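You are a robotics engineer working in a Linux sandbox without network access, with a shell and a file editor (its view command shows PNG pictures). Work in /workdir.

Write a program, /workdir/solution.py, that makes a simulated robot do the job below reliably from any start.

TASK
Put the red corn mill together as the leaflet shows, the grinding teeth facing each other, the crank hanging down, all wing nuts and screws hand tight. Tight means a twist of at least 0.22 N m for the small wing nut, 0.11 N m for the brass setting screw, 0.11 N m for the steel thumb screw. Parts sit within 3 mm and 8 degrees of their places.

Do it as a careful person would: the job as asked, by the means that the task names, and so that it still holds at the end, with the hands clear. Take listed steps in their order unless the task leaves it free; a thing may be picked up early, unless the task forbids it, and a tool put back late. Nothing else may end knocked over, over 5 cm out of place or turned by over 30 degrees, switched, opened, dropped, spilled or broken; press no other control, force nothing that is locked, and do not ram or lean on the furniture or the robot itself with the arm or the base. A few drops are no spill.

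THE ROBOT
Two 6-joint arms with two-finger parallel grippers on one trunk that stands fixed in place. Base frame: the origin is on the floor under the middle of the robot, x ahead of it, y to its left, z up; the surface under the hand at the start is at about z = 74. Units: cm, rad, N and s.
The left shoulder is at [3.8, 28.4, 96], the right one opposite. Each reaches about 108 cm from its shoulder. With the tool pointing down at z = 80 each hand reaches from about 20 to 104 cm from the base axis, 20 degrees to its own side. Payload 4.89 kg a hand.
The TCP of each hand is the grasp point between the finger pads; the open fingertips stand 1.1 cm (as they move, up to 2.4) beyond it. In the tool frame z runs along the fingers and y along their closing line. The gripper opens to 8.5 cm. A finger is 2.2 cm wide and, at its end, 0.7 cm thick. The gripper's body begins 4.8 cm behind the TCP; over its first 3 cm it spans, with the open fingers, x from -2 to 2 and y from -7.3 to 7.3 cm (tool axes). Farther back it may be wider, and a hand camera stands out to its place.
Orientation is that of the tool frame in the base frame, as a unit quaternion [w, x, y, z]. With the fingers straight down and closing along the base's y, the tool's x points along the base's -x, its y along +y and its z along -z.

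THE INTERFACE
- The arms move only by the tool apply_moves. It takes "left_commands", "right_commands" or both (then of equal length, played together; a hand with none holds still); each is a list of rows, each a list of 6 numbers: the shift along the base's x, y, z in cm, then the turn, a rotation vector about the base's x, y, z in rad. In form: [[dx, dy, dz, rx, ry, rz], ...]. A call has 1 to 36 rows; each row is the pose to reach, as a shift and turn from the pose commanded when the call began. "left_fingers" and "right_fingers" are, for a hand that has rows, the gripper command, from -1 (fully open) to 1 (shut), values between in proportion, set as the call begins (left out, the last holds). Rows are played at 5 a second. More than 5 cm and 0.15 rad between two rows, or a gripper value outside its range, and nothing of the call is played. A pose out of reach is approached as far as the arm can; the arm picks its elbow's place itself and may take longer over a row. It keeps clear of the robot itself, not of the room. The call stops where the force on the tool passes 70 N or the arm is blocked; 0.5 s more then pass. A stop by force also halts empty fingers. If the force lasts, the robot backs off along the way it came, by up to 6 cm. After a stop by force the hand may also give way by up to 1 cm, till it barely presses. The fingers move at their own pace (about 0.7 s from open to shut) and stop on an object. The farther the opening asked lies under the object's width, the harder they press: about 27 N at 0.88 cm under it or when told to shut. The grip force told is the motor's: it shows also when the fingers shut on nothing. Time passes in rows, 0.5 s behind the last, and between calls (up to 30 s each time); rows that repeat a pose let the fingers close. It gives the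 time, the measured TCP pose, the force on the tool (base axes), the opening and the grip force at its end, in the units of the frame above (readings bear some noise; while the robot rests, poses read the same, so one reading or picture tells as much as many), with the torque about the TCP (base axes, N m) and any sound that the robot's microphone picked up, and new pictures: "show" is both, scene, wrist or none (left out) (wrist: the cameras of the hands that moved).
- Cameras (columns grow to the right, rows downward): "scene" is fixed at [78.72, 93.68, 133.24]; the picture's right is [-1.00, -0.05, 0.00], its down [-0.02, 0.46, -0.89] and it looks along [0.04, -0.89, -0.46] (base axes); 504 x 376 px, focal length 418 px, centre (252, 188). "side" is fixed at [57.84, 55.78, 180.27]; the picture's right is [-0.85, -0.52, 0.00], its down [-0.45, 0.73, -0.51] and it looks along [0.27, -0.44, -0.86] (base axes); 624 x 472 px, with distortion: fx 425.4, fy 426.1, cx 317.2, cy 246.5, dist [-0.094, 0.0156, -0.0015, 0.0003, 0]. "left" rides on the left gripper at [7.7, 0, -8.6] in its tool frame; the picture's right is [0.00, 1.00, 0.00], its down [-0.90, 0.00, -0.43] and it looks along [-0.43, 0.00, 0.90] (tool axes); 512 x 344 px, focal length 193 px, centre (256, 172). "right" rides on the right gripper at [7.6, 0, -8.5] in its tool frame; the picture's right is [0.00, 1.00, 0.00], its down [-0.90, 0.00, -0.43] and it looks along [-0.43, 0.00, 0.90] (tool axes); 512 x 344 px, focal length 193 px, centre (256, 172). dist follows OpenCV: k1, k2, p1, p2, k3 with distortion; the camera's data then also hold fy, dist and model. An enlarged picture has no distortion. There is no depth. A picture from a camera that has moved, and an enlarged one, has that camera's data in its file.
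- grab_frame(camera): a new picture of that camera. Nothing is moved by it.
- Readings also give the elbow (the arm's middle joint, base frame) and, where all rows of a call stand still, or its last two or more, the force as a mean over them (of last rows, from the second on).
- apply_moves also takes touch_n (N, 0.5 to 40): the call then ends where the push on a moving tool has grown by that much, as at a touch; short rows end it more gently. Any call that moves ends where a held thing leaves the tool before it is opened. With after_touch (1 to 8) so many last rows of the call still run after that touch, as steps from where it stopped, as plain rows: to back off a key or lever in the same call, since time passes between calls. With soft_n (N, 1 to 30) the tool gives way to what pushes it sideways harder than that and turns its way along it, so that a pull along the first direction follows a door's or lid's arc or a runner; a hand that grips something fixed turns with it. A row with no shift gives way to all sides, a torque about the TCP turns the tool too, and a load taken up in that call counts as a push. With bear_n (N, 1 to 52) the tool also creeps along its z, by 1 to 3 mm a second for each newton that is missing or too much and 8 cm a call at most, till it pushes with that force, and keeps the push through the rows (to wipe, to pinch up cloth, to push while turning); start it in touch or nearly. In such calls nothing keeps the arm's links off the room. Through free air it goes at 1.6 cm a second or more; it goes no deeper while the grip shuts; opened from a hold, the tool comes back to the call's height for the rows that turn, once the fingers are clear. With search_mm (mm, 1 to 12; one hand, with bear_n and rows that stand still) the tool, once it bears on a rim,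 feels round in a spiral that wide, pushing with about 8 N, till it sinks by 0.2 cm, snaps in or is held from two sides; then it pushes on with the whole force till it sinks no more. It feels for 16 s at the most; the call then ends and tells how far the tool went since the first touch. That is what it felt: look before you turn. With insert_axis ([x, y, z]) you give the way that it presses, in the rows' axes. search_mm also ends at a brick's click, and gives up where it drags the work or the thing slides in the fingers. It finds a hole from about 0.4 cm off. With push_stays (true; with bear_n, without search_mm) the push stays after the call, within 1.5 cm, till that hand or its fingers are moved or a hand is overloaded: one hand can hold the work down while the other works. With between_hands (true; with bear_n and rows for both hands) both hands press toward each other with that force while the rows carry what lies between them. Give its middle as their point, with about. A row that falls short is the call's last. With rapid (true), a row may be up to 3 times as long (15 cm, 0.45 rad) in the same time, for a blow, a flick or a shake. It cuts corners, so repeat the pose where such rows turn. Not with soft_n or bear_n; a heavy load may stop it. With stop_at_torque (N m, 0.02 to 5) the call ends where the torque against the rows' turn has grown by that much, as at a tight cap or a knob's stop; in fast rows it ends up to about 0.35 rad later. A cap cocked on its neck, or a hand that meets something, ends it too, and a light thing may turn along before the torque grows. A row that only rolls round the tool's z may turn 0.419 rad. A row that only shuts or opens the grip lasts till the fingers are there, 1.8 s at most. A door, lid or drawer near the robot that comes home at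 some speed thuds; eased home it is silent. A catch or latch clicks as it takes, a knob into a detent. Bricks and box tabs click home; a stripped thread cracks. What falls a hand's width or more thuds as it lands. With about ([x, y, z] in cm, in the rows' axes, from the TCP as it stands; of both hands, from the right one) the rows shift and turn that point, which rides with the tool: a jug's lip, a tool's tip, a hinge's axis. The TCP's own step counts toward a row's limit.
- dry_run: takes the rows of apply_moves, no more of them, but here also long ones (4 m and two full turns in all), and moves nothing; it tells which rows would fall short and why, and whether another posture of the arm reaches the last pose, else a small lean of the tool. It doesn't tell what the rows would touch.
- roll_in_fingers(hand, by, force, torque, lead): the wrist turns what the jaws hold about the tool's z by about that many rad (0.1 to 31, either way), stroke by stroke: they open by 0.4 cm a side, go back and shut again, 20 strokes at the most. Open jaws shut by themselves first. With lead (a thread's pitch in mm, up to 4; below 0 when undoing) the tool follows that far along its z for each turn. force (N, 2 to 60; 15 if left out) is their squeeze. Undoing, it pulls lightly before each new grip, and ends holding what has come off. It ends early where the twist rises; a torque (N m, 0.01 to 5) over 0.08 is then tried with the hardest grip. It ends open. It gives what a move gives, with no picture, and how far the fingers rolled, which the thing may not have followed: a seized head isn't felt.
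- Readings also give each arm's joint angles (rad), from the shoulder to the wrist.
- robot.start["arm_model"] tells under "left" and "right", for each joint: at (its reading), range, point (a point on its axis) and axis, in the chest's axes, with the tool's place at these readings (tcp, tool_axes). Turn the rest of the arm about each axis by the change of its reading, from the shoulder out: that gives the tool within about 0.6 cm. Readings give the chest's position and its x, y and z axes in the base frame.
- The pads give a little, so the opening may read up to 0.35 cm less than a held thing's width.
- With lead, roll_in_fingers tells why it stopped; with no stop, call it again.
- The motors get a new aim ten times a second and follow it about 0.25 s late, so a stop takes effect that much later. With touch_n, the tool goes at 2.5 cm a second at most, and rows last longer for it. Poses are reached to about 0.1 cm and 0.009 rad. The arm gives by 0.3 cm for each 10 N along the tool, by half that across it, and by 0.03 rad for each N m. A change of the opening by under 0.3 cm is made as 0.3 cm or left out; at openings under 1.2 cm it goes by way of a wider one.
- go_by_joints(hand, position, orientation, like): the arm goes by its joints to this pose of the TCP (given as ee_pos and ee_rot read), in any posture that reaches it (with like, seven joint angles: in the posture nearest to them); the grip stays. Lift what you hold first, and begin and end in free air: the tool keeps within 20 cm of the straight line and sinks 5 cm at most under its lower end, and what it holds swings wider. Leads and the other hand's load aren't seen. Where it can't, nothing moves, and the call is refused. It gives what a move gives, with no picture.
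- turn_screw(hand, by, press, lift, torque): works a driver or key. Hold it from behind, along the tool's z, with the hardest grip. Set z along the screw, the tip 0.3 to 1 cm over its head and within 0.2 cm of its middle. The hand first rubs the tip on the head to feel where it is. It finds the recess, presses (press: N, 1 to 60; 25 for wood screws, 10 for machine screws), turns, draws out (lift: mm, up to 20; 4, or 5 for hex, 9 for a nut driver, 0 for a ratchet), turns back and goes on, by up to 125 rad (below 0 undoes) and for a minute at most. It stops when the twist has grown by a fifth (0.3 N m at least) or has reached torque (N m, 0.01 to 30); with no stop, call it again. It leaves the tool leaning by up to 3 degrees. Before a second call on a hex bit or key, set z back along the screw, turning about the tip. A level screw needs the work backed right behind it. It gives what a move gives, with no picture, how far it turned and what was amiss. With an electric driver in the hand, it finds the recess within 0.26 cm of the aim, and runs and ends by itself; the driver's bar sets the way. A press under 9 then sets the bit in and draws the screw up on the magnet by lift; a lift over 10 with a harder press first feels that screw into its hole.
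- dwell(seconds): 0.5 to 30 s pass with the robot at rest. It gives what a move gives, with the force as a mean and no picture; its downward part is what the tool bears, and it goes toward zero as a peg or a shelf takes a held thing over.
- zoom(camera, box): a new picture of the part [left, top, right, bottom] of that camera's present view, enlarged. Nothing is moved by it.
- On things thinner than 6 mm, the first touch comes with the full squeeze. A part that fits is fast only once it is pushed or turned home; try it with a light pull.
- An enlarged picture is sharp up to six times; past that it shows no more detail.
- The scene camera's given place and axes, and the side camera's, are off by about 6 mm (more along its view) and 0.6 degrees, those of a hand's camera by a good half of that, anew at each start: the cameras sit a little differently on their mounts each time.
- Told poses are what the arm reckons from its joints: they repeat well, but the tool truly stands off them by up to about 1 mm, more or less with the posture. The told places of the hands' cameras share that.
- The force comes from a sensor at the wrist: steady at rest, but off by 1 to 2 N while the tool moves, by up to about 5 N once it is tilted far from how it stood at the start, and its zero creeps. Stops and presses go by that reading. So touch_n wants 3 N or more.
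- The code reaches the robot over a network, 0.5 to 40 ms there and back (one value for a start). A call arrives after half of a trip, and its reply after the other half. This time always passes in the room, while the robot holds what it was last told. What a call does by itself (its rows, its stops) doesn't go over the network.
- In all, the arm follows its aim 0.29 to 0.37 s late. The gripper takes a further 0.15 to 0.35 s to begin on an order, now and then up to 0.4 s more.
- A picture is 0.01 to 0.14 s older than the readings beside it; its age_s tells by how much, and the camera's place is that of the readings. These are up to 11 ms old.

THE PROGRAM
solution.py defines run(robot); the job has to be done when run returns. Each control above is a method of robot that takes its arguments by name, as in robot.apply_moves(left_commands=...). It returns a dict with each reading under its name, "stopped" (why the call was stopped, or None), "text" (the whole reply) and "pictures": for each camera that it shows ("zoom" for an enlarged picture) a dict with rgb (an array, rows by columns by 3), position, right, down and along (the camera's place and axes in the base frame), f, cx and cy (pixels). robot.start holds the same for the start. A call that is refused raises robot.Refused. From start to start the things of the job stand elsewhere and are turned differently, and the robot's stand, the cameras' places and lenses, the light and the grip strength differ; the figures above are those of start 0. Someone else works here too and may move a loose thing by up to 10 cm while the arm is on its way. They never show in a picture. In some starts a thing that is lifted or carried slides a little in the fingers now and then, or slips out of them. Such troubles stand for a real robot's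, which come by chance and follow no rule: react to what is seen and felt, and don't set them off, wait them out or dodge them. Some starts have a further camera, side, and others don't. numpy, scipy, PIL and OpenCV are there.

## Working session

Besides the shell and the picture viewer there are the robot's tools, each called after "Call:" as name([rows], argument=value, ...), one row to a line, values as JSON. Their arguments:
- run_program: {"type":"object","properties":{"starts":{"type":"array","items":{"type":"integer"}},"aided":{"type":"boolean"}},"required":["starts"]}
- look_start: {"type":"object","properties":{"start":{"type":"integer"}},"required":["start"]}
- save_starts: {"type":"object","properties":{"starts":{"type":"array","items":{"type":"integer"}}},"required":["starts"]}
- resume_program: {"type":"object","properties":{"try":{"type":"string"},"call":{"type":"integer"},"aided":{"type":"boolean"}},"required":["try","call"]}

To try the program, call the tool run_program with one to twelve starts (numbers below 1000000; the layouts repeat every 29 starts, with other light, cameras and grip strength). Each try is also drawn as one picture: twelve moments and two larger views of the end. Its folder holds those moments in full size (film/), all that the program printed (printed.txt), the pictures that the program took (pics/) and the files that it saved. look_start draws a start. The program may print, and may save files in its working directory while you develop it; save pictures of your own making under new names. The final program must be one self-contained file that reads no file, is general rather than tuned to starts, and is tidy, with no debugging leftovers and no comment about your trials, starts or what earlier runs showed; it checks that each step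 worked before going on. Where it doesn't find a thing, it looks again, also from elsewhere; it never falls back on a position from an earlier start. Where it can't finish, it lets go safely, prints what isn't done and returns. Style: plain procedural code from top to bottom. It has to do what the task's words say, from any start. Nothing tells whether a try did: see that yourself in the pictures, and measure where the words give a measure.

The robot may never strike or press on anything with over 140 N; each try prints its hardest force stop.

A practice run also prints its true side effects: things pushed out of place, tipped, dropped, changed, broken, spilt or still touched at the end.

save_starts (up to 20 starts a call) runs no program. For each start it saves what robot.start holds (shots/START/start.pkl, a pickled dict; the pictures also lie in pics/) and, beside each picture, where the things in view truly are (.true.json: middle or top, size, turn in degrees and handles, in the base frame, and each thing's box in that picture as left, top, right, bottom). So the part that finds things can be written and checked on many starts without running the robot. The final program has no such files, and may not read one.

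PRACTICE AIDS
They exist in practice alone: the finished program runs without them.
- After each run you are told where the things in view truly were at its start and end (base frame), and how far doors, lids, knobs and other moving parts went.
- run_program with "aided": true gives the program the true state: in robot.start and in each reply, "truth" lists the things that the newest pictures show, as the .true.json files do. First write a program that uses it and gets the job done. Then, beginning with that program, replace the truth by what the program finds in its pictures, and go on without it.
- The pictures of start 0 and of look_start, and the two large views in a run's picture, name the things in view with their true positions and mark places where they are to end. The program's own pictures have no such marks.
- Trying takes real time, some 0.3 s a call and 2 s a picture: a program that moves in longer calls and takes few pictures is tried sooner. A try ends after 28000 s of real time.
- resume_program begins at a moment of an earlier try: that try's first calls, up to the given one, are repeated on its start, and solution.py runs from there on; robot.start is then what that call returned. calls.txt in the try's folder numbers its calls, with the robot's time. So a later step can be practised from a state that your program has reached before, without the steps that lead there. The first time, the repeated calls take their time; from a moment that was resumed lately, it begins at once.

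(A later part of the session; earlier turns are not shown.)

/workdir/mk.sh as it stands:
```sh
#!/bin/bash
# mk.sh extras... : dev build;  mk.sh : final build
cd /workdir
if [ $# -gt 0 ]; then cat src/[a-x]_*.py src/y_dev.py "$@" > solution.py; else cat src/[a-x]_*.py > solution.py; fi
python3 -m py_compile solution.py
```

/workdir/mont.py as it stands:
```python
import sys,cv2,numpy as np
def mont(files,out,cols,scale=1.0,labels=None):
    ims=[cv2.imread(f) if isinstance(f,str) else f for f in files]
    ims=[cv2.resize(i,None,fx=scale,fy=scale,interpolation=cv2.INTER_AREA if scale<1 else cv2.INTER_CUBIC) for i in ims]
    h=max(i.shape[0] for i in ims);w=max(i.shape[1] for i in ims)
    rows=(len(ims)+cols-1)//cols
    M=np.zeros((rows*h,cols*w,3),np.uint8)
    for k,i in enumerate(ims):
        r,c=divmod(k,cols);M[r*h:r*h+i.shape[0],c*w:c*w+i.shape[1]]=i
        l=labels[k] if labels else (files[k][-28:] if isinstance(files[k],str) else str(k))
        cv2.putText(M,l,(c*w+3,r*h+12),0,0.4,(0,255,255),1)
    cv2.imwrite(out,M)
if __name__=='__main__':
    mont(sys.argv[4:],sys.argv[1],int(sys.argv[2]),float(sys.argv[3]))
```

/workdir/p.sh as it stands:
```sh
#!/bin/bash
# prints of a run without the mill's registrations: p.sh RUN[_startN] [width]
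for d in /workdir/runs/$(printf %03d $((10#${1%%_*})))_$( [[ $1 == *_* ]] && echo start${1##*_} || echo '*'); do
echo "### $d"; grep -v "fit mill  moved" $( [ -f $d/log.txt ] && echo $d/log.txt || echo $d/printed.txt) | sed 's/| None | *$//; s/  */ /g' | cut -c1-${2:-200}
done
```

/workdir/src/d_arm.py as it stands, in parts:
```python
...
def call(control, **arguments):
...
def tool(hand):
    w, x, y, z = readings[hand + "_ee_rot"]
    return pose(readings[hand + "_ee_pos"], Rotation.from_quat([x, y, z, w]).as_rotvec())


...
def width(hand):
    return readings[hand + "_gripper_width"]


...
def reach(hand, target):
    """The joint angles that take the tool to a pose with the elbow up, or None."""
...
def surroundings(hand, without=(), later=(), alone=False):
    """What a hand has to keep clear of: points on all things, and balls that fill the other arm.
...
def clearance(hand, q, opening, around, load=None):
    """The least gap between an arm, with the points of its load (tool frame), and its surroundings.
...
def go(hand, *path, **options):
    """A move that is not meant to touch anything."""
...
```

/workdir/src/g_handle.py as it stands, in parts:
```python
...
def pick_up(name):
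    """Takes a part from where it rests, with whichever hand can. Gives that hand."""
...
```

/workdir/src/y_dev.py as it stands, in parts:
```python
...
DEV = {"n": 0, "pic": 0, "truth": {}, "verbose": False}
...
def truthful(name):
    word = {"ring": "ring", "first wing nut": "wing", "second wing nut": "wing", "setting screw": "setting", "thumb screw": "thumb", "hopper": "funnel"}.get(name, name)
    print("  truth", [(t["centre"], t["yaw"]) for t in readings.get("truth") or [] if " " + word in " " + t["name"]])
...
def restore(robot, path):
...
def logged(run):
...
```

```bash
cd /workdir; for s in 3 9 11; do ./p.sh 27_$s 220 | grep -B6 -A16 "^setback"; echo; done
```

```text
== before hopper at call 615 t=1438.7 cpu=323
 #619 fit hopper at [ 74.41 -47.5 74.16] moved [-0.17 0.05 0.07] 0.023 found [0.71 0.36] [138]
 #622 fit hopper at [ 74.57 -47.45 74.18] moved [0.17 0.06 0.02] 0.014 found [0.64 0.69 0.3 ] [139]
 #624 fit hopper at [ 74.47 -47.4 74.12] moved [-0.1 0.05 -0.06] 0.030 found [0.74 0.31] [140]
 #625 close right hopper w=0.41 of 0.35 tries 2 grip [-3. 5.2 11.7] [3.03 0.81 0. ] z [ 0.01 0. -1. ]
 #627 t=1472 r p [ 66.88 -39.6 106.97] F [0.4, -0.9, 0.4] T [0.11, 0.04, -0.02] w 0.0 31.4 | heard: thud stopped in row 9 (right hand): the held thing left the tool; the commanded pose is now the measured one
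setback: a part has slipped out of the fingers
== before trouble627 at call 627 t=1472.1 cpu=326
 truth [([69.0, -52.0, 78.1], -35.0)]
 #639 spot hopper ['[ 67.6 -47.4 76. ] [ 1.09 -0.71 1.58] 0.31', '[ 67.4 -45.6 77. ] [ 1.1 -0.72 1.56] 0.17', '[ 65. -31.8 77.2] [1.71 0.04 2.49] 0.13'] [0.31, 0.17, 0.13, 0.1, 0.1, 0.08, 0.07, 0.06]
 #644 closest hopper [ 67.6 -47.5 76. ] [ 1.09 -0.69 1.55]
 #644 fit hopper at [ 67.55 -47.53 75.96] moved [ 0. -0. -0.] 0.000 found [0.89 0.83 0.38] [141]
 truth [([69.0, -52.0, 78.1], -35.0)]
 #647 fit hopper at [ 67.52 -47.46 75.97] moved [-0.03 0.07 0.01] 0.003 found [0.78 0.3 ] [143]
 #649 fit hopper at [ 67.54 -47.5 75.99] moved [ 0.02 -0.04 0.03] 0.001 found [0.78 0.79 0.33] [144]
 #651 fit hopper at [ 67.46 -47.47 76.05] moved [-0.08 0.03 0.06] 0.005 found [0.79 0.39] [145]
 #652 close right hopper w=0.35 of 0.35 tries 2 grip [ 0. 6. 11.7] [3.14 0. 0. ] z [-0.29 0.86 -0.42]
 #658 fit hopper off seat [-0.1 -0.14 3.2 ] [0.004 0.014 2.098] moved [-0.01 -0.15 -0.05] 0.012 found [0.78 0.76 0.36] [147]
 #661 fit hopper off seat [-0.02 0.04 2.3 ] [0.002 0.002 2.085] moved [-0. -0.15 -0.06] 0.013 found [0.83 0.75 0.34] [149]
 #668 fit hopper off seat [-0.01 0.03 0.13] [-0.004 -0.002 2.134] moved [-0.11 -0.03 -0. ] 0.038 found [0.82 0.82 0.32] [151]
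== before cover at call 668 t=1550.4 cpu=344
 #672 fit cover at [ 92.5 -28.43 74.06] moved [-0.09 0. 0.08] 0.017 found [0.83 0.37] [152]
 #674 fit cover at [ 92.49 -28.43 74.07] moved [-0. -0. 0.01] 0.002 found [0.82 0.86 0.37] [153]

 #65 fit ring off seat [-0. 2.21 -0.02] [0. 0.003 0.002] moved [ 0.05 0.05 -0.04] 0.003 found [0.91 0.76 0.44] [16]
 #68 fit ring off seat [-0.03 1.3 0. ] [-0.003 -0.002 -0.006] moved [ 0.04 0.05 -0.03] 0.001 found [0.95 0.77 0.46] [18]
 #75 fit ring off seat [ 0. 0.03 -0.09] [0.003 0.001 0.004] moved [-0.04 -0.1 -0.12] 0.007 found [0.95 0.95 0.53] [20]
== before auger at call 75 t=169.9 cpu=154
 #79 fit auger at [70.43 35.2 77.17] moved [0.09 0.77 0.2 ] 0.020 found [0.58 0.29] [21]
 #81 fit auger at [70.38 35.05 77.27] moved [-0.04 -0.15 0.1 ] 0.004 found [0.63 0.25 0.17] [22]
setback: the auger is not where it was
== before trouble81 at call 81 t=191.0 cpu=161
 truth [([70.2, 27.4, 77.8], 0.0)]
 #92 spot auger ['[70.2 34.3 77.6] [-0. 0.03 -0. ] 0.37', '[70.3 35.2 76.9] [0. 2.46 0. ] 0.23', '[70.2 23.5 77.7] [0.01 0.01 3.13] 0.20'] [0.37, 0.23, 0.2, 0.19, 0.19, 0.18, 0.11, 0.06]
 #97 closest auger [70.2 34.3 77.7] [0. 0.1 0. ]
 #97 fit auger at [70.19 34.35 77.7 ] moved [-0. -0. 0.] 0.000 found [0.8 0.89 0.35] [23]
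 truth [([70.2, 27.4, 77.8], 0.0)]
 #100 fit auger at [70.25 34.44 77.59] moved [ 0.06 0.09 -0.11] 0.005 found [0.82 0.37] [25]
 #102 fit auger at [70.17 34.35 77.63] moved [-0.08 -0.09 0.04] 0.005 found [0.77 0.85 0.34] [26]
 #104 fit auger at [70.14 34.35 77.66] moved [-0.03 -0. 0.03] 0.005 found [0.86 0.35] [27]
 #105 close left auger w=3.95 of 3.98 tries 2 grip [ 0. -4.5 1. ] [ 2.01 2.01 -0.39] z [-0.09 -0.37 -0.92]
 #110 fit auger off seat [-0.02 19.3 -0.02] [-0.006 -0.005 -0.002] moved [ 0.08 -0.03 -0.03] 0.008 found [0.82 0.76 0.32] [29]
 #113 fit auger off seat [-0.01 18.27 -0.02] [ 0.007 -0.005 -0. ] moved [ 0.08 -0.02 -0.04] 0.006 found [0.77 0.78 0.3 ] [31]
 #117 fit auger off seat [ 0.07 12.03 -0.02] [-0.001 0.002 -0.003] moved [ 0.07 -0.03 -0.04] 0.002 found [0.81 0.78 0.33] [33]
 #123 fit auger off seat [-0. 6.59 -0.26] [-0.025 0.003 0.004] moved [ 0.05 0.01 -0.28] 0.029 found [0.86 0.84 0.38] [35]
 #127 close left auger w=1.61 of 1.6 tries 0 grip [-0. 2.7 1.3] [ 1.87 1.87 -0.59] z [-0. -0.6 -0.8]
 #134 fit auger off seat [ 0.02 0.09 -0.04] [ 0.002 -0.005 0.002] moved [0.02 0.05 0.03] 0.006 found [0.82 0.78 0.47] [37]
--
 #539 close right thumb screw w=0.56 of 0.56 tries 2 grip [0. 0. 5.] [3.14 0. 0. ] z [ 0. -0.01 -1. ]
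 #544 fit thumb screw off seat [-0.13 -0.16 3.01] [ 0.028 0.008 -0.792] moved [-0.01 0.05 -0.11] 0.013 found [0.71 0.57 0.33] [124]
 #547 fit thumb screw off seat [ 0.03 -0.01 2.04] [ 0.03 0.014 -0.787] moved [-0.03 0.06 -0.1 ] 0.008 found [0.71 0.51 0.35] [126]
 #558 fit thumb screw off seat [-0.06 0.02 0.62] [ 0.047 -0.042 2.392] moved [ 0.04 0.03 -0.03] 0.029 found [0.76 0.77 0.46] [128]
 felt [0. 0. 0.01 0.15 0.16 0.17 0.17]
 #613 fit thumb screw off seat [-0.17 0.03 0.2 ] [ 0.02 -0.062 2.454] moved [-0.15 0.05 0.27] 0.024 found [0.75 0.77 0.46] [130]
setback: the thumb screw is not home
== before trouble613 at call 613 t=1479.9 cpu=355
 truth [([85.4, -15.6, 93.1], -39.0)]
 #619 closest thumb screw [ 85.5 -15.6 91. ] [ 0. -0.05 2.46]
 #619 fit thumb screw off seat [-0.04 -0.23 -0.05] [ 0.006 -0.055 2.458] moved [ 0. -0. -0.] 0.000 found [0.89 0.88 0.44] [131]
 truth [([85.4, -15.6, 93.1], -39.0)]
 #622 fit thumb screw off seat [-0.01 -0.28 0.02] [-0.003 -0.057 2.457] moved [ 0.03 -0.05 0.07] 0.007 found [0.78 0.82 0.45] [134]
 felt [0. 0. 0.22 0.66]
 #634 fit thumb screw off seat [-0.02 -0.04 -0.02] [ 0.032 0.024 -0.823] moved [-0. -0.03 0.05] 0.042 found [0.77 0.83 0.49] [136]
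== before guard at call 634 t=1520.6 cpu=363
 #638 fit guard at [70.56 3.58 76.89] moved [ 0.01 0.23 -0.01] 0.019 found [0.91 0.41] [137]
 #640 fit guard at [70.54 3.55 76.91] moved [-0.02 -0.04 0.02] 0.007 found [0.91 0.76 0.44] [138]
 #642 fit guard at [70.51 3.53 76.9 ] moved [-0.03 -0.02 -0.01] 0.008 found [0.73 0.43] [139]
 #643 close left guard w=1.19 of 1.05 tries 2 grip [0. 3.2 3.7] [ 2.03 2.03 -0.36] z [-0. -0.39 -0.92]
 #648 fit guard off seat [-0.01 -0.13 3.33] [ 0.016 0.005 -0.007] moved [ 0.04 -0.03 -0.09] 0.021 found [0.74 0.77 0.41] [141]
 #651 fit guard off seat [-0. 0. 2.3] [ 0.001 -0.011 -0. ] moved [ 0.03 -0.02 -0.09] 0.020 found [0.74 0.84 0.42] [143]
 #658 fit guard off seat [-0.01 -0.02 0.06] [-0.042 -0.012 0.001] moved [-0.01 -0.13 0.01] 0.024 found [0.72 0.75 0.38] [145]
== before hopper at call 658 t=1572.5 cpu=377
 #662 fit hopper at [ 72.47 -45.6 74.07] moved [ 0.18 0.45 -0.01] 0.012 found [0.77 0.39] [146]
 #665 fit hopper at [ 72.5 -45.57 74.05] moved [ 0.03 0.03 -0.02] 0.026 found [0.76 0.06 0.2 ] [147]
setback: the hopper is not where it was
== before trouble665 at call 665 t=1595.8 cpu=380
 truth [([67.5, -50.9, 78.1], -98.0)]
 #676 spot hopper ['[ 64.2 -54.6 75.9] [-1.29 -0.64 -2.09] 0.34', '[ 64.3 -54.7 75.9] [-1.29 -0.63 -2.08] 0.33', '[ 63.8 -53. 76.8] [-1.3 -0.63 -2.1 ] 0.19'] [0.34, 0.33, 0.19, 0.16, 0.12, 0.11, 0.11, 0.09]
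 #681 closest hopper [ 64.2 -54.5 75.9] [-1.29 -0.64 -2.09]
 #681 fit hopper at [ 64.17 -54.5 75.88] moved [0. 0. 0.] 0.000 found [0.9 0.89 0.43] [148]
 truth [([67.5, -50.9, 78.1], -98.0)]
 #684 fit hopper at [ 64.15 -54.52 75.86] moved [-0.01 -0.01 -0.02] 0.003 found [0.88 0.5 ] [150]
 #687 fit hopper at [ 64.25 -54.49 75.84] moved [ 0.09 0.02 -0.02] 0.005 found [0.86 0.64 0.43] [151]
 #689 fit hopper at [ 64.19 -54.44 75.85] moved [-0.06 0.05 0.01] 0.008 found [0.79 0.41] [152]
 #690 close right hopper w=0.49 of 0.35 tries 2 grip [ 3. -5.2 11.7] [ 0.81 -3.03 -0. ] z [-0.62 -0.67 -0.41]
 #696 fit hopper off seat [-0.21 -0.05 3.29] [-0.015 -0.001 -1.57 ] moved [-0.15 -0.03 0.06] 0.011 found [0.75 0.77 0.36] [154]
 #699 fit hopper off seat [-0.01 0.01 2.33] [ 0.001 0.001 -1.564] moved [-0.16 -0.05 0.05] 0.016 found [0.78 0.8 0.36] [156]
 #706 fit hopper off seat [0. 0.06 0.11] [ 0.004 -0.004 -1.598] moved [-0.14 -0.01 0.07] 0.029 found [0.85 0.82 0.34] [158]
== before cover at call 706 t=1671.8 cpu=396
 #710 fit cover at [101.98 -27.17 73.92] moved [-0.08 0.13 0.04] 0.004 found [0.83 0.42] [159]
 #712 fit cover at [101.94 -27.17 73.92] moved [-0.04 0. 0. ] 0.009 found [0.83 0.8 0.36] [160]

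 #410 fit setting screw at [91.25 24.19 75.24] moved [-0.03 0.08 0.05] 0.009 found [0.79 0.4 ] [87]
 #412 fit setting screw at [91.38 24.13 75.2 ] moved [ 0.13 -0.07 -0.04] 0.015 found [0.7 0.82 0.41] [88]
 #414 fit setting screw at [91.48 24.1 75.21] moved [ 0.1 -0.03 0.01] 0.010 found [0.76 0.55] [89]
 #415 close left setting screw w=0.58 of 0.56 tries 2 grip [0. 0. 5.] [0. 3.14 0. ] z [-0. -0.01 -1. ]
 #420 fit setting screw off seat [-0.06 3.11 -0.12] [ 0.022 2.731 -0.005] moved [ 0.05 -0. -0.13] 0.032 found [0.6 0.77 0.4 ] [91]
 #423 fit setting screw off seat [ 0.04 2.13 -0.08] [0.015 2.723 0.011] moved [ 0.09 0. -0.16] 0.041 found [0.54 0.77 0.41] [93]
setback: the setting screw does not meet its thread
== before trouble425 at call 425 t=965.2 cpu=329
 truth [([85.5, 8.6, 90.4], 0.0)]
 #431 fit setting screw off seat [-0.08 3.02 -0.12] [0.019 2.721 0. ] moved [ 0.05 -0.03 -0.12] 0.033 found [0.54 0.74 0.37] [95]
 #434 fit setting screw off seat [-0.03 2.16 -0.06] [0.013 2.719 0.014] moved [ 0.08 -0.02 -0.15] 0.037 found [0.51 0.73 0.43] [97]
 #445 fit setting screw off seat [-0.04 0.68 -0.07] [-0.002 -0.398 -0.01 ] moved [ 0.06 -0.15 0.05] 0.010 found [0.49 0.7 0.45] [99]
 felt [0. 0. 0.16 0.16 0.18 0.18]
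 #500 fit setting screw off seat [-0. 0. -0.07] [0.002 2.868 0.009] moved [-0.01 -0.02 -0.01] 0.015 found [0.57 0.75 0.49] [101]
== before collar at call 500 t=1148.9 cpu=345
 #505 fit collar at [71.75 -4.98 75.13] moved [0.17 0.04 0.07] 0.007 found [0.9 0.56] [102]
 #507 fit collar at [71.72 -4.92 75.12] moved [-0.02 0.07 -0.01] 0.019 found [0.85 0.84 0.51] [103]
 #509 fit collar at [71.67 -4.9 75.18] moved [-0.06 0.02 0.06] 0.025 found [0.86 0.57] [104]
 #510 close right collar w=2.81 of 2.78 tries 2 grip [ 0.2 -0.1 2.7] [-0.78 -2.9 -0.05] z [-0.12 0.07 -0.99]
 #516 fit collar off seat [-0.15 -5.14 0.09] [-0.012 -1.571 0.002] moved [0.02 0. 0.01] 0.006 found [0.85 0.79 0.48] [106]
 #519 fit collar off seat [ 0.05 -4.16 -0.04] [ 0.004 -1.572 -0.001] moved [0.02 0.01 0.01] 0.006 found [0.84 0.8 0.45] [108]
 #526 fit collar off seat [ 0. -0.03 -0.11] [-0.004 -1.572 0.003] moved [-0.08 0.07 -0.08] 0.012 found [0.97 0.87 0.58] [110]
== before crank at call 526 t=1204.1 cpu=355
```

View /workdir/runs/027_start10/film.png

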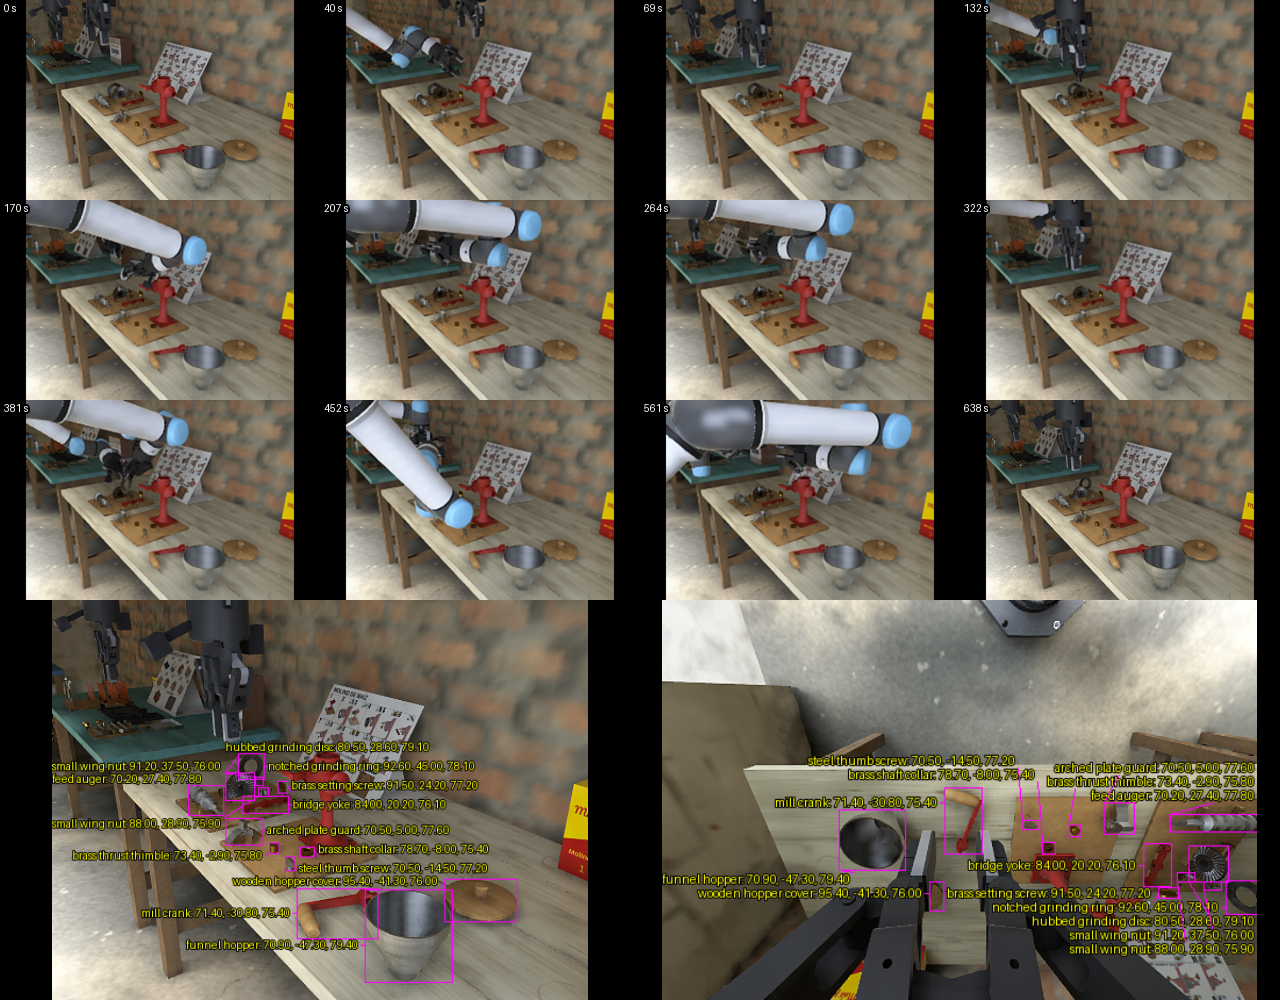

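```bash
cd /workdir; ./p.sh 27_10 220 | sed -n '20,22p'; cd runs/027_start10; python3 /workdir/mont.py /workdir/v/a.png 3 1 fit010.png fit011.png fit012.png fit013.png fit014.png fit015.png
```

```text
 #47 spot second wing nut ['[91.3 37.5 75. ] [-0. 0. 1.59] 0.30'] [0.3, 0.27, 0.23, 0.22, 0.22, 0.19, 0.18, 0.17]
 #51 closest ring [80.6 34.5 79.1] [-0. -2.65 0.01]
 #51 fit ring at [80.56 34.51 79.08] moved [0. 0. 0.] 0.000 found [0.83 0.94 0.43] [10]
```

View /workdir/v/a.png

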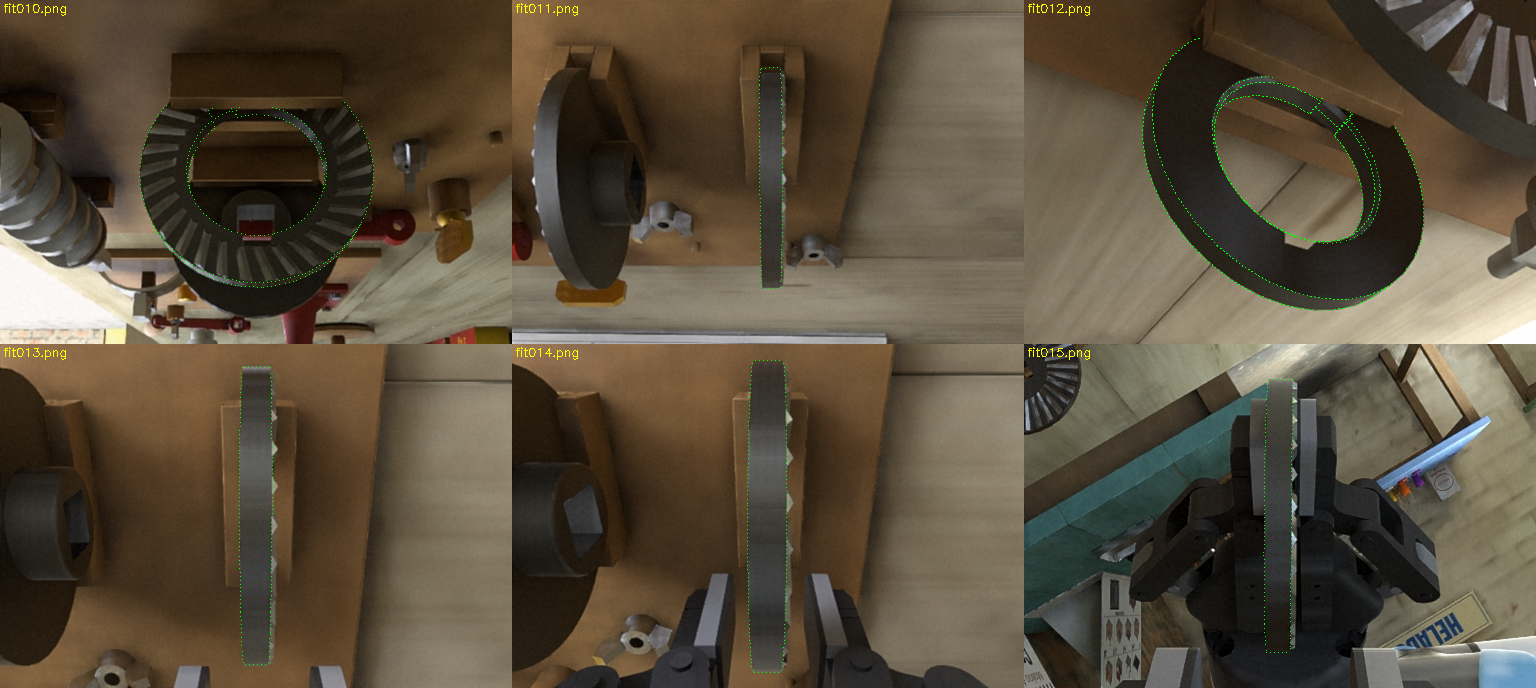

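```bash
cd /workdir; cd runs/027_start9; ls film | head -20; python3 /workdir/mont.py /workdir/v/a.png 3 1 fit146.png fit147.png fit148.png ../027_start11/fit092.png ../027_start11/fit093.png ../027_start11/fit094.png fit129.png fit130.png fit021.png; grep -n "^66[0-9]\| 66[0-9] " calls.txt | cut -c1-200 | head; ../../p.sh 27_9 | grep "spot auger" | head -1; tail -5 printed.txt
```

```text
00_0s.png
01_64s.png
02_130s.png
03_211s.png
04_326s.png
05_412s.png
06_572s.png
07_716s.png
08_993s.png
09_1369s.png
10_1527s.png
11_1726s.png
660:660 1583.1 s apply_moves
661:661 1588.0 s apply_moves
662:662 1588.0 s zoom
663:663 1592.1 s apply_moves
664:664 1595.8 s apply_moves
665:665 1595.8 s zoom
666:666 1598.3 s dwell
667:667 1600.6 s apply_moves
668:668 1605.9 s apply_moves
669:669 1606.0 s zoom
 #48 spot auger ['[70.3 34.4 77. ] [0.02 0.01 0. ] 0.29'] [0.29, 0.23, 0.19, 0.18, 0.14, 0.09, 0.06, 0.03]
setback: the auger is not where it was
setback: the thumb screw is not home
setback: the hopper is not where it was
the mill is put together
```

View /workdir/v/a.png

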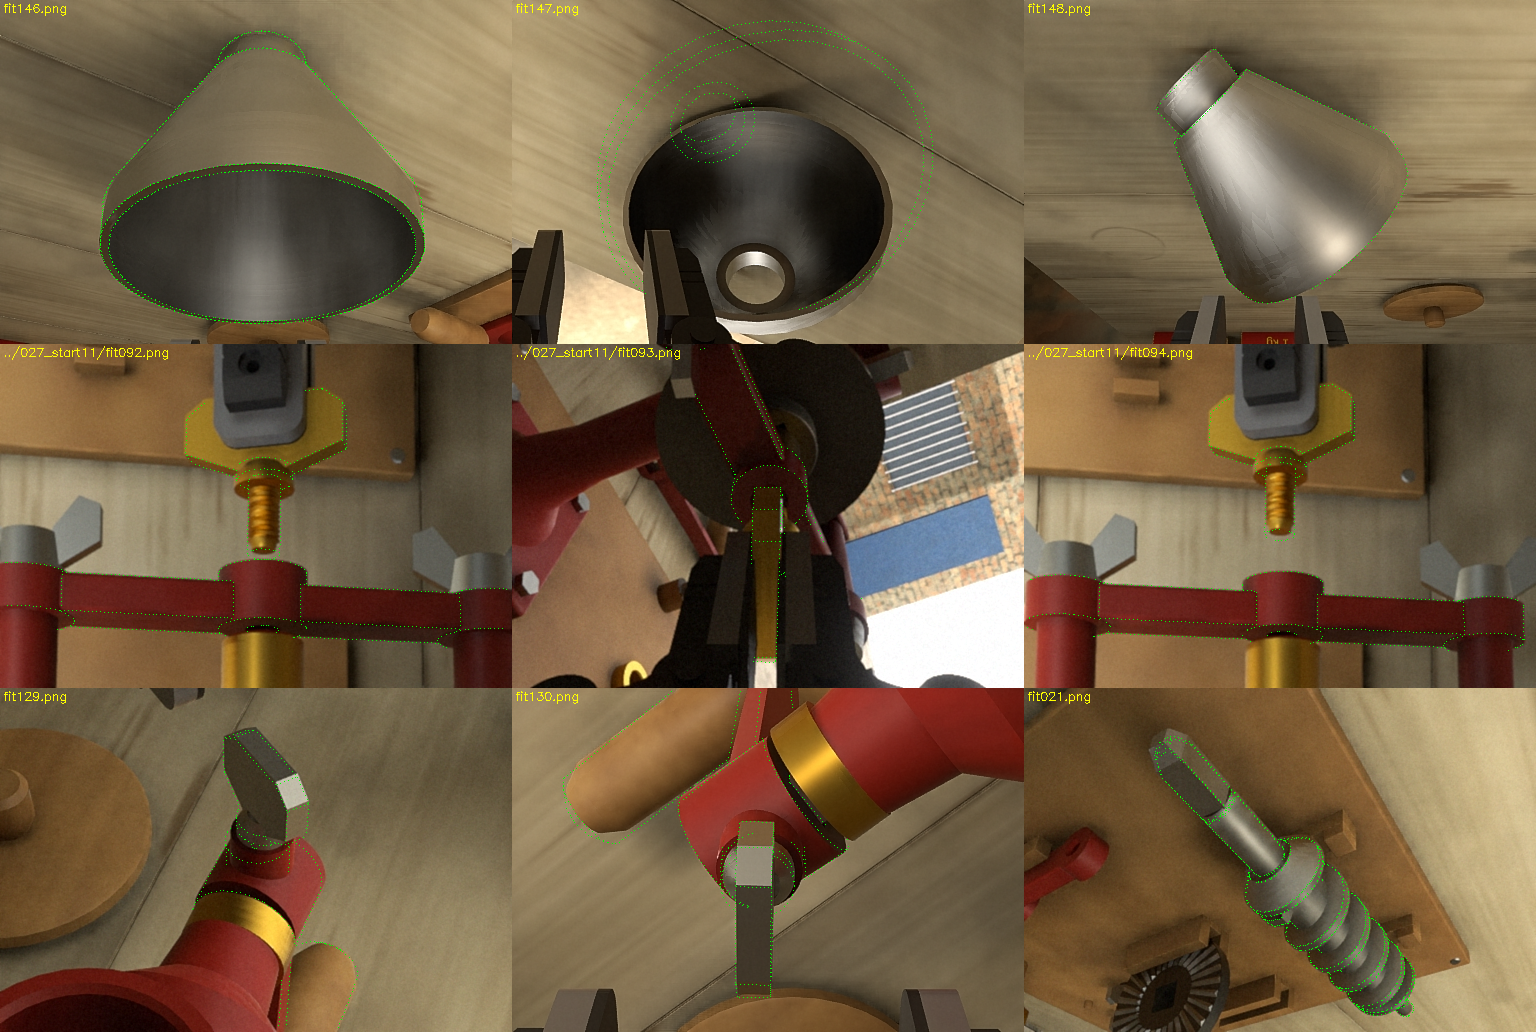

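```bash
cd /workdir; cat > x3.py <<'E'
def run(robot):
    restore(robot, "/workdir/runs/027_start9/state_hopper.pkl")
    _follow = follow
    def slow(hand, way):
        around = surroundings(hand)
        print("gaps", np.round([clearance(hand, reach(hand, T), width(hand), around) for T in way], 1))
        for k in range(0, len(way), 6):
            go(hand, *way[k:k + 6], speed=4.5, rate=0.13)
            call("grab_frame", camera="scene")
            print(DEV["n"], tool(hand)[:3, 3].round(1), end=""); truthful("hopper")
    globals()["follow"] = slow
    pick_up("hopper")
run = logged(run)
E
./mk.sh x3.py
```

```text
(no output)
```

Call:
resume_program(try="027_start9", call=658, aided=true)

```text
start 9: the program ran to its end; ended at 1613 s after 41 calls; force stops 0; side effects: none; picture: runs/028_start9/film.png
truly, at the start (base frame, cm): notched grinding ring middle [80.5, 34.9, 79.0], turned 90.0 degrees; feed auger middle [70.2, 27.4, 77.8], turned 0.0 degrees; hubbed grinding disc middle [80.5, 28.6, 79.1], turned 90.0 degrees; brass thrust thimble middle [74.0, -2.1, 75.8], turned -91.0 degrees; bridge yoke middle [84.0, 20.2, 76.1], turned 91.0 degrees; brass shaft collar middle [77.9, -9.6, 75.4], turned -118.0 degrees; mill crank middle [71.8, -26.3, 75.4], turned -99.0 degrees; arched plate guard middle [70.5, 5.0, 77.6], turned -90.0 degrees; funnel hopper middle [72.3, -45.8, 79.4], turned -113.0 degrees; wooden hopper cover middle [101.9, -27.1, 76.0], turned -84.0 degrees; small wing nut middle [87.3, 30.4, 75.9], turned -92.0 degrees; small wing nut middle [90.6, 33.4, 75.9], turned -90.0 degrees; brass setting screw middle [91.5, 24.2, 77.2], turned -90.0 degrees; steel thumb screw middle [70.5, -14.5, 77.2], turned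 -90.0 degrees
truly, at the end (base frame, cm): notched grinding ring middle [85.5, -0.1, 90.4], turned 0.0 degrees; feed auger middle [85.5, -6.5, 90.4], turned 4.0 degrees; hubbed grinding disc middle [85.5, 1.5, 90.4], turned 4.0 degrees; brass thrust thimble middle [85.5, 3.3, 90.4], turned 0.0 degrees; bridge yoke middle [85.5, 5.0, 90.4], turned -152.0 degrees; brass shaft collar middle [85.5, -13.8, 90.4], turned 180.0 degrees; mill crank middle [85.2, -18.6, 84.7], turned -93.0 degrees; arched plate guard middle [85.5, -0.5, 95.1], turned -90.0 degrees; funnel hopper middle [67.5, -50.9, 78.1], turned -98.0 degrees; wooden hopper cover middle [101.9, -27.1, 76.0], turned -84.0 degrees; small wing nut middle [79.9, 6.2, 90.5], turned 0.0 degrees; small wing nut middle [91.1, 6.2, 90.5], turned 0.0 degrees; brass setting screw middle [85.5, 6.1, 90.4], turned 0.0 degrees; steel thumb screw middle [85.5, -15.5, 93.1], turned -47.0 degrees
Traceback (most recent call last):
```

```bash
cd /workdir; ./p.sh 28 260 | head -50; ls runs/028_start9/pics | tr '\n' ' '
```

```text
### /workdir/runs/028_start9
gaps [4. 4. 4. 4. 4. 4. 4. 4. 4. 4. 4. 4. 4. 4. 4. 4. 4. 4. 4. 4. 4. 4. 4. 4. 4. 4. 4. 4. 4. 4. 4. 4. 4. 4. 4. 4. 4. 4. 4. 4. 4. 4. 4. 4. 4. 4. 4. 4. 4. 4.]
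660 [ 83.4 7. 105.6] truth [([72.6, -45.5, 79.4], -117.0)]
662 [ 80.6 10.8 108.3] truth [([72.6, -45.5, 79.4], -117.0)]
664 [ 77.2 14.4 110.3] truth [([72.6, -45.5, 79.4], -117.0)]
666 [ 73.3 17.9 111.8] truth [([72.6, -45.5, 79.4], -117.0)]
668 [ 68.9 21.1 112.9] truth [([72.6, -45.5, 79.4], -117.0)]
670 [ 64.1 24.1 113.3] truth [([72.6, -45.5, 79.4], -117.0)]
672 [ 59. 26.8 113.2] truth [([72.6, -45.5, 79.4], -117.0)]
674 [ 53.8 29.2 112.4] truth [([72.6, -45.5, 79.4], -117.0)]
676 [ 52. 30. 112.] truth [([72.6, -45.5, 79.4], -117.0)]
gaps [4 4 4 4 4 4 4 4 4 4 4 4 4 4 4 4 4 4 4 4 4 4 4 4 4 4 4 4 4 4 4 4 4 4]
679 [ 84. -18.8 103.7] truth [([72.6, -45.5, 79.4], -117.0)]
681 [ 82.6 -27.1 101.2] truth [([72.6, -45.5, 79.4], -117.0)]
683 [ 79.9 -34.6 98.6] truth [([72.6, -45.5, 79.4], -117.0)]
685 [ 75.8 -41.1 96.1] truth [([72.6, -45.5, 79.4], -117.0)]
687 [ 70.7 -46.5 93.9] truth [([72.6, -45.5, 79.4], -117.0)]
689 [ 66.9 -49.2 92.5] truth [([72.6, -45.5, 79.4], -117.0)]
 #690 fit hopper at [ 72.45 -45.64 74.05] moved [ 0.15 0.41 -0.03] 0.012 found [0.76 0.41] [246]
gaps [4. 4. 3.9 3.6 3.4 3.2 3.1 3. 3. 2.9 2.9 2.9 2.8 2.8 2.8 2.8 2.7 2.8 2.8 3. 3.1 3.2 3.5 3.7]
692 [ 68.4 -47.3 91.1] truth [([68.2, -50.2, 78.4], -103.0)]
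694 [ 69.1 -45.1 90.3] truth [([67.5, -50.9, 78.1], -98.0)]
696 [ 69.5 -42.7 90.2] truth [([67.5, -50.9, 78.1], -98.0)]
698 [ 69.7 -40.2 90.8] truth [([67.5, -50.9, 78.1], -98.0)]
 #699 fit hopper at [ 72.49 -45.59 74.03] moved [ 0.04 0.05 -0.02] 0.003 found [0.79 0.08 0.22] [247]
Traceback (most recent call last):
 File "solution.py", line 1848, in wrapped
 try: run(robot)
 ~~~^^^^^^^
 File "solution.py", line 1865, in run
 pick_up("hopper")
 ~~~~~~~^^^^^^^^^^
 File "solution.py", line 1280, in pick_up
 see_lying(name, pictures, 0.15)
 ~~~~~~~~~^^^^^^^^^^^^^^^^^^^^^^
 File "solution.py", line 1245, in see_lying
 raise Setback(f"the {name} is not where it was")
<run_path>.Setback: the hopper is not where it was
709_zoom.json 709_zoom.png 711_scene.json 711_scene.png 713_scene.json 713_scene.png 715_scene.json 715_scene.png 717_scene.json 717_scene.png 719_scene.json 719_scene.png 721_scene.json 721_scene.png 723_scene.json 723_scene.png 725_scene.json 725_scene.png 727_scene.json 727_scene.png 730_scene.json 730_scene.png 732_scene.json 732_scene.png 734_scene.json 734_scene.png 736_scene.json 736_scene.png 738_scene.json 738_scene.png 740_scene.json 740_scene.png 741_zoom.json 741_zoom.png 743_scene.json 743_scene.png 745_scene.json 745_scene.png 747_scene.json 747_scene.png 749_scene.json 749_scene.png 750_zoom.json 750_zoom.png 
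```

```bash
cd /workdir/runs/028_start9/pics; python3 /workdir/mont.py /workdir/v/a.png 2 1.5 738_scene.png 740_scene.png 743_scene.png 745_scene.png; grep -n "" ../calls.txt | tail -14
```

```text
686:686 1600.6 s apply_moves
687:687 1600.6 s grab_frame
688:688 1602.3 s apply_moves
689:689 1602.3 s grab_frame
690:690 1602.4 s zoom
691:691 1605.6 s apply_moves
692:692 1605.6 s grab_frame
693:693 1608.1 s apply_moves
694:694 1608.1 s grab_frame
695:695 1610.7 s apply_moves
696:696 1610.7 s grab_frame
697:697 1613.2 s apply_moves
698:698 1613.2 s grab_frame
699:699 1613.2 s zoom
```

View /workdir/v/a.png

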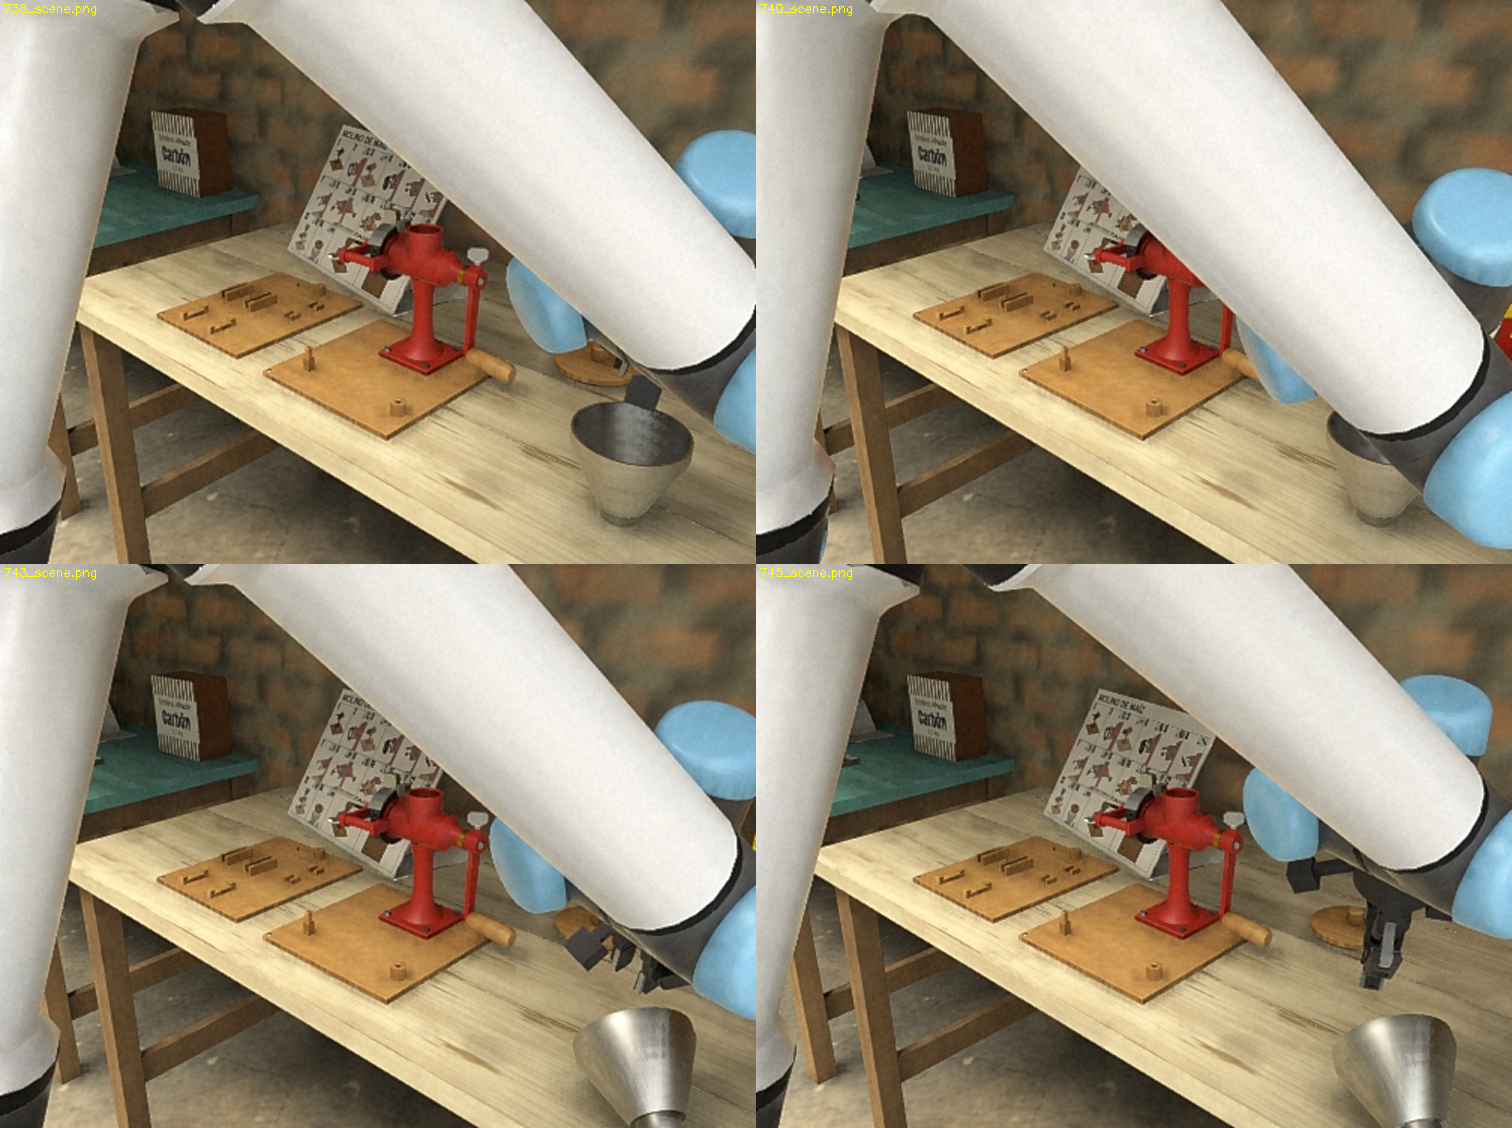

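```bash
cd /workdir; cat shapefit.py | head -70; ./p.sh 27_11 | grep "screw" | cut -c1-150; ls runs/027_start11/pics | wc -l
```

```text
import json,glob,sys,pickle
for f in ('a_math','b_old'): exec(open(f'/workdir/src/{f}.py').read())
from mont import mont
np.set_printoptions(precision=3,suppress=True,linewidth=200)
def load(r,n):
    f=glob.glob(f'/workdir/runs/{r:03d}_*/pics/{n:03d}_*.png')[0]
    c=json.load(open(f[:-4]+'.json')); c['rgb']=cv2.imread(f)[:,:,::-1].copy()
    p=prepared(c); T=np.eye(4); T[:3]=np.c_[c['right'],c['down'],c['along'],c['position']]
    T[:3,:3]=Rotation.from_matrix(T[:3,:3]).as_matrix()
    p['told']=T; p['rgb']=c['rgb']; p['name']=f'{r}/{n}'; return p
def P6(x): return pose(x[:3],x[3:6])
def draw(p,form,seen,blockers=(),sc=1,im=None,col=(0,255,0)):
    if im is None: im=cv2.resize(p['rgb'][:,:,::-1],None,fx=sc,fy=sc,interpolation=cv2.INTER_CUBIC)
    pts=outline(p,form,seen,blockers,gap=4/sc)[0]
    for u in (pixels(p,apply(seen,pts))+0.5)*sc: 
        if 0<=u[0]<im.shape[1] and 0<=u[1]<im.shape[0]: im[int(u[1]),int(u[0])]=col
    return im
def shapefit(make,par,free,T,pics,cams,tsig=(.3,.3,.3,.02,.02,.02),csig=0.,psig=0.04,reaches=(14,10,7,5,4,3,2.5,2,2),blockers=(),out='v/a.png',cols=3,sc=1.3,ssig=0.15):
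    """pics: list of (pic,hand); cams: dict hand->6 vector"""
    stations=[]; sid=[]
    for p,h in pics:
        k=[i for i,s in enumerate(stations) if distance(s,p['told'])<0.1]
        if not k: stations.append(p['told']); k=[len(stations)-1]
        sid.append(k[0])
    hands=sorted(cams); nf=len(free)
    x0=np.r_[[par[k] for k in free],np.zeros(6),np.concatenate([cams[h] for h in hands]),np.zeros(6*len(stations))]
    sig=np.r_[np.full(nf,ssig),tsig,np.tile(np.r_[[.4*csig+1e-6]*3,[.01*csig+1e-7]*3],len(hands)),np.tile([psig]*3+[psig/60]*3,len(stations))]+1e-9
    x=x0.copy()
    def seen(x,i):
        p,h=pics[i]; a=nf+6+6*hands.index(h); b=nf+6+6*len(hands)+6*sid[i]
        return inv(p['told']@P6(x[b:b+6])@P6(x[a:a+6]))@T@P6(x[nf:nf+6])
    def form(x): return make({**par,**dict(zip(free,x[:nf]))})
    for reach in reaches:
        F=form(x); dE=[]
        for j in range(nf):
            y=x.copy(); y[j]+=1e-3; dE.append((form(y)['edges'][:,:2]-F['edges'][:,:2])/1e-3)
        H=np.diag(1/sig**2); g=(x0-x)/sig**2; stat=[]
        for i,(p,h) in enumerate(pics):
            s=seen(x,i); cam=s@inv(T@P6(x[nf:nf+6]))
            pts,d,rim,k,sh=outline(p,F,s,[(f,cam@Tb) for f,Tb in blockers])
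            if len(pts)<5: continue
            at,n=edge_frames(p,s,pts,d); off,stg=edge_offsets(p,at,n,reach)
            J=np.zeros((len(pts),len(x)))
            for j in range(len(x)):
                if j<nf: q=apply(s,pts+1e-4*(dE[j][k,0]*(1-sh[:,None])+dE[j][k,1]*sh[:,None]))
                else:
                    y=x.copy(); y[j]+=1e-4; q=apply(seen(y,i),pts)
                J[:,j]=((pixels(p,q)-at)*n).sum(1)/1e-4
            w=stg**2/(stg**2+16)/(1+(off/(reach/2.5))**2)**2/4
            H+=J.T@(J*w[:,None]); g+=J.T@(w*off); stat.append(round(float(np.mean((np.abs(off)<1.2)&(stg>2))),2))
        x=x+np.linalg.solve(H,g)
    sd=np.sqrt(np.diag(np.linalg.inv(H)))
    print('inl',stat); print(', '.join(f'{k}={v:.3f}'+('?' if s>0.03 else '') for k,v,s in zip(free,x,sd)))
    Tn=T@P6(x[nf:nf+6]); print('pose',Tn[:3,3],turn_of(Tn))
    cn={h:x[nf+6+6*i:nf+12+6*i] for i,h in enumerate(hands)}
    if csig: print(cn); print(x[nf+6+6*len(hands):].reshape(-1,6))
    F=form(x)
    mont([draw(p,F,seen(x,i),[(f,seen(x,i)@inv(Tn)@Tb) for f,Tb in blockers],sc=sc) for i,(p,h) in enumerate(pics)],out,cols,1,[p['name'] for p,h in pics])
    return {**par,**dict(zip(free,x[:nf]))},Tn,cn
 #48 spot thumb screw ['[ 70.5 -14.6 75.3] [0. 0. 1.58] 0.35'] [0.35, 0.34, 0.24, 0.24, 0.21, 0.19, 0.0, 0.0]
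 #48 spot setting screw ['[ 66.8 -27.8 75.2] [-0. -0. 1.61] 0.25'] [0.25, 0.25, 0.24, 0.24, 0.23, 0.17, 0.0, 0.0]
 #78 spot setting screw ['[91.5 24.1 75.2] [-0. 0. 1.57] 0.26'] [0.26, 0.26, 0.24, 0.23, 0.2, 0.07, 0.0, 0.0]
 #83 closest setting screw [91.3 24.1 75.2] [0.01 0.02 1.57]
 #83 fit setting screw at [91.27 24.11 75.19] moved [-0. 0. 0.] 0.000 found [0.75 0.61 0.36] [12]
 #410 fit setting screw at [91.25 24.19 75.24] moved [-0.03 0.08 0.05] 0.009 found [0.79 0.4 ] [87]
 #412 fit setting screw at [91.38 24.13 75.2 ] moved [ 0.13 -0.07 -0.04] 0.015 found [0.7 0.82 0.41] [88]
 #414 fit setting screw at [91.48 24.1 75.21] moved [ 0.1 -0.03 0.01] 0.010 found [0.76 0.55] [89]
 #415 close left setting screw w=0.58 of 0.56 tries 2 grip [0. 0. 5.] [0. 3.14 0. ] z [-0. -0.01 -1. ]
 #420 fit setting screw off seat [-0.06 3.11 -0.12] [ 0.022 2.731 -0.005] moved [ 0.05 -0. -0.13] 0.032 found [0.6 0.77 0.4 ] [91]
 #423 fit setting screw off seat [ 0.04 2.13 -0.08] [0.015 2.723 0.011] moved [ 0.09 0. -0.16] 0.041 found [0.54 0.77 0.41] [93]
setback: the setting screw does not meet its thread
 #431 fit setting screw off seat [-0.08 3.02 -0.12] [0.019 2.721 0. ] moved [ 0.05 -0.03 -0.12] 0.033 found [0.54 0.74 0.37] [95]
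 #434 fit setting screw off seat [-0.03 2.16 -0.06] [0.013 2.719 0.014] moved [ 0.08 -0.02 -0.15] 0.037 found [0.51 0.73 0.43] [97]
 #445 fit setting screw off seat [-0.04 0.68 -0.07] [-0.002 -0.398 -0.01 ] moved [ 0.06 -0.15 0.05] 0.010 found [0.49 0.7 0.45] [99]
 #500 fit setting screw off seat [-0. 0. -0.07] [0.002 2.868 0.009] moved [-0.01 -0.02 -0.01] 0.015 found [0.57 0.75 0.49] [101]
 #554 fit thumb screw at [ 70.48 -14.44 75.31] moved [0.03 0.15 0.06] 0.009 found [0.79 0.46] [120]
 #556 fit thumb screw at [ 70.56 -14.51 75.28] moved [ 0.07 -0.07 -0.04] 0.004 found [0.8 0.76 0.46] [121]
 #558 fit thumb screw at [ 70.56 -14.53 75.3 ] moved [ 0.01 -0.02 0.03] 0.003 found [0.74 0.56] [122]
 #559 close right thumb screw w=0.58 of 0.56 tries 2 grip [0. 0. 5.] [0. 3.14 0. ] z [ 0. -0. -1.]
 #564 fit thumb screw off seat [-0.05 -0.2 2.95] [-0.04 -0.003 2.346] moved [ 0.09 -0.11 -0.13] 0.043 found [0.68 0.66 0.39] [124]
 #567 fit thumb screw off seat [0.02 0.06 2.11] [-0.003 -0.033 2.345] moved [ 0.02 0.02 -0.06] 0.012 found [0.68 0.67 0.43] [126]
 #578 fit thumb screw off seat [-0.01 -0. 0.59] [ 0.04 0.01 -0.783] moved [-0.08 0.05 -0.05] 0.024 found [0.79 0.67 0.47] [128]
 #634 fit thumb screw off seat [-0.08 0.05 0.17] [ 0.013 -0.064 2.43 ] moved [-0.1 0.04 0.23] 0.025 found [0.8 0.8 0.49] [130]
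416
```

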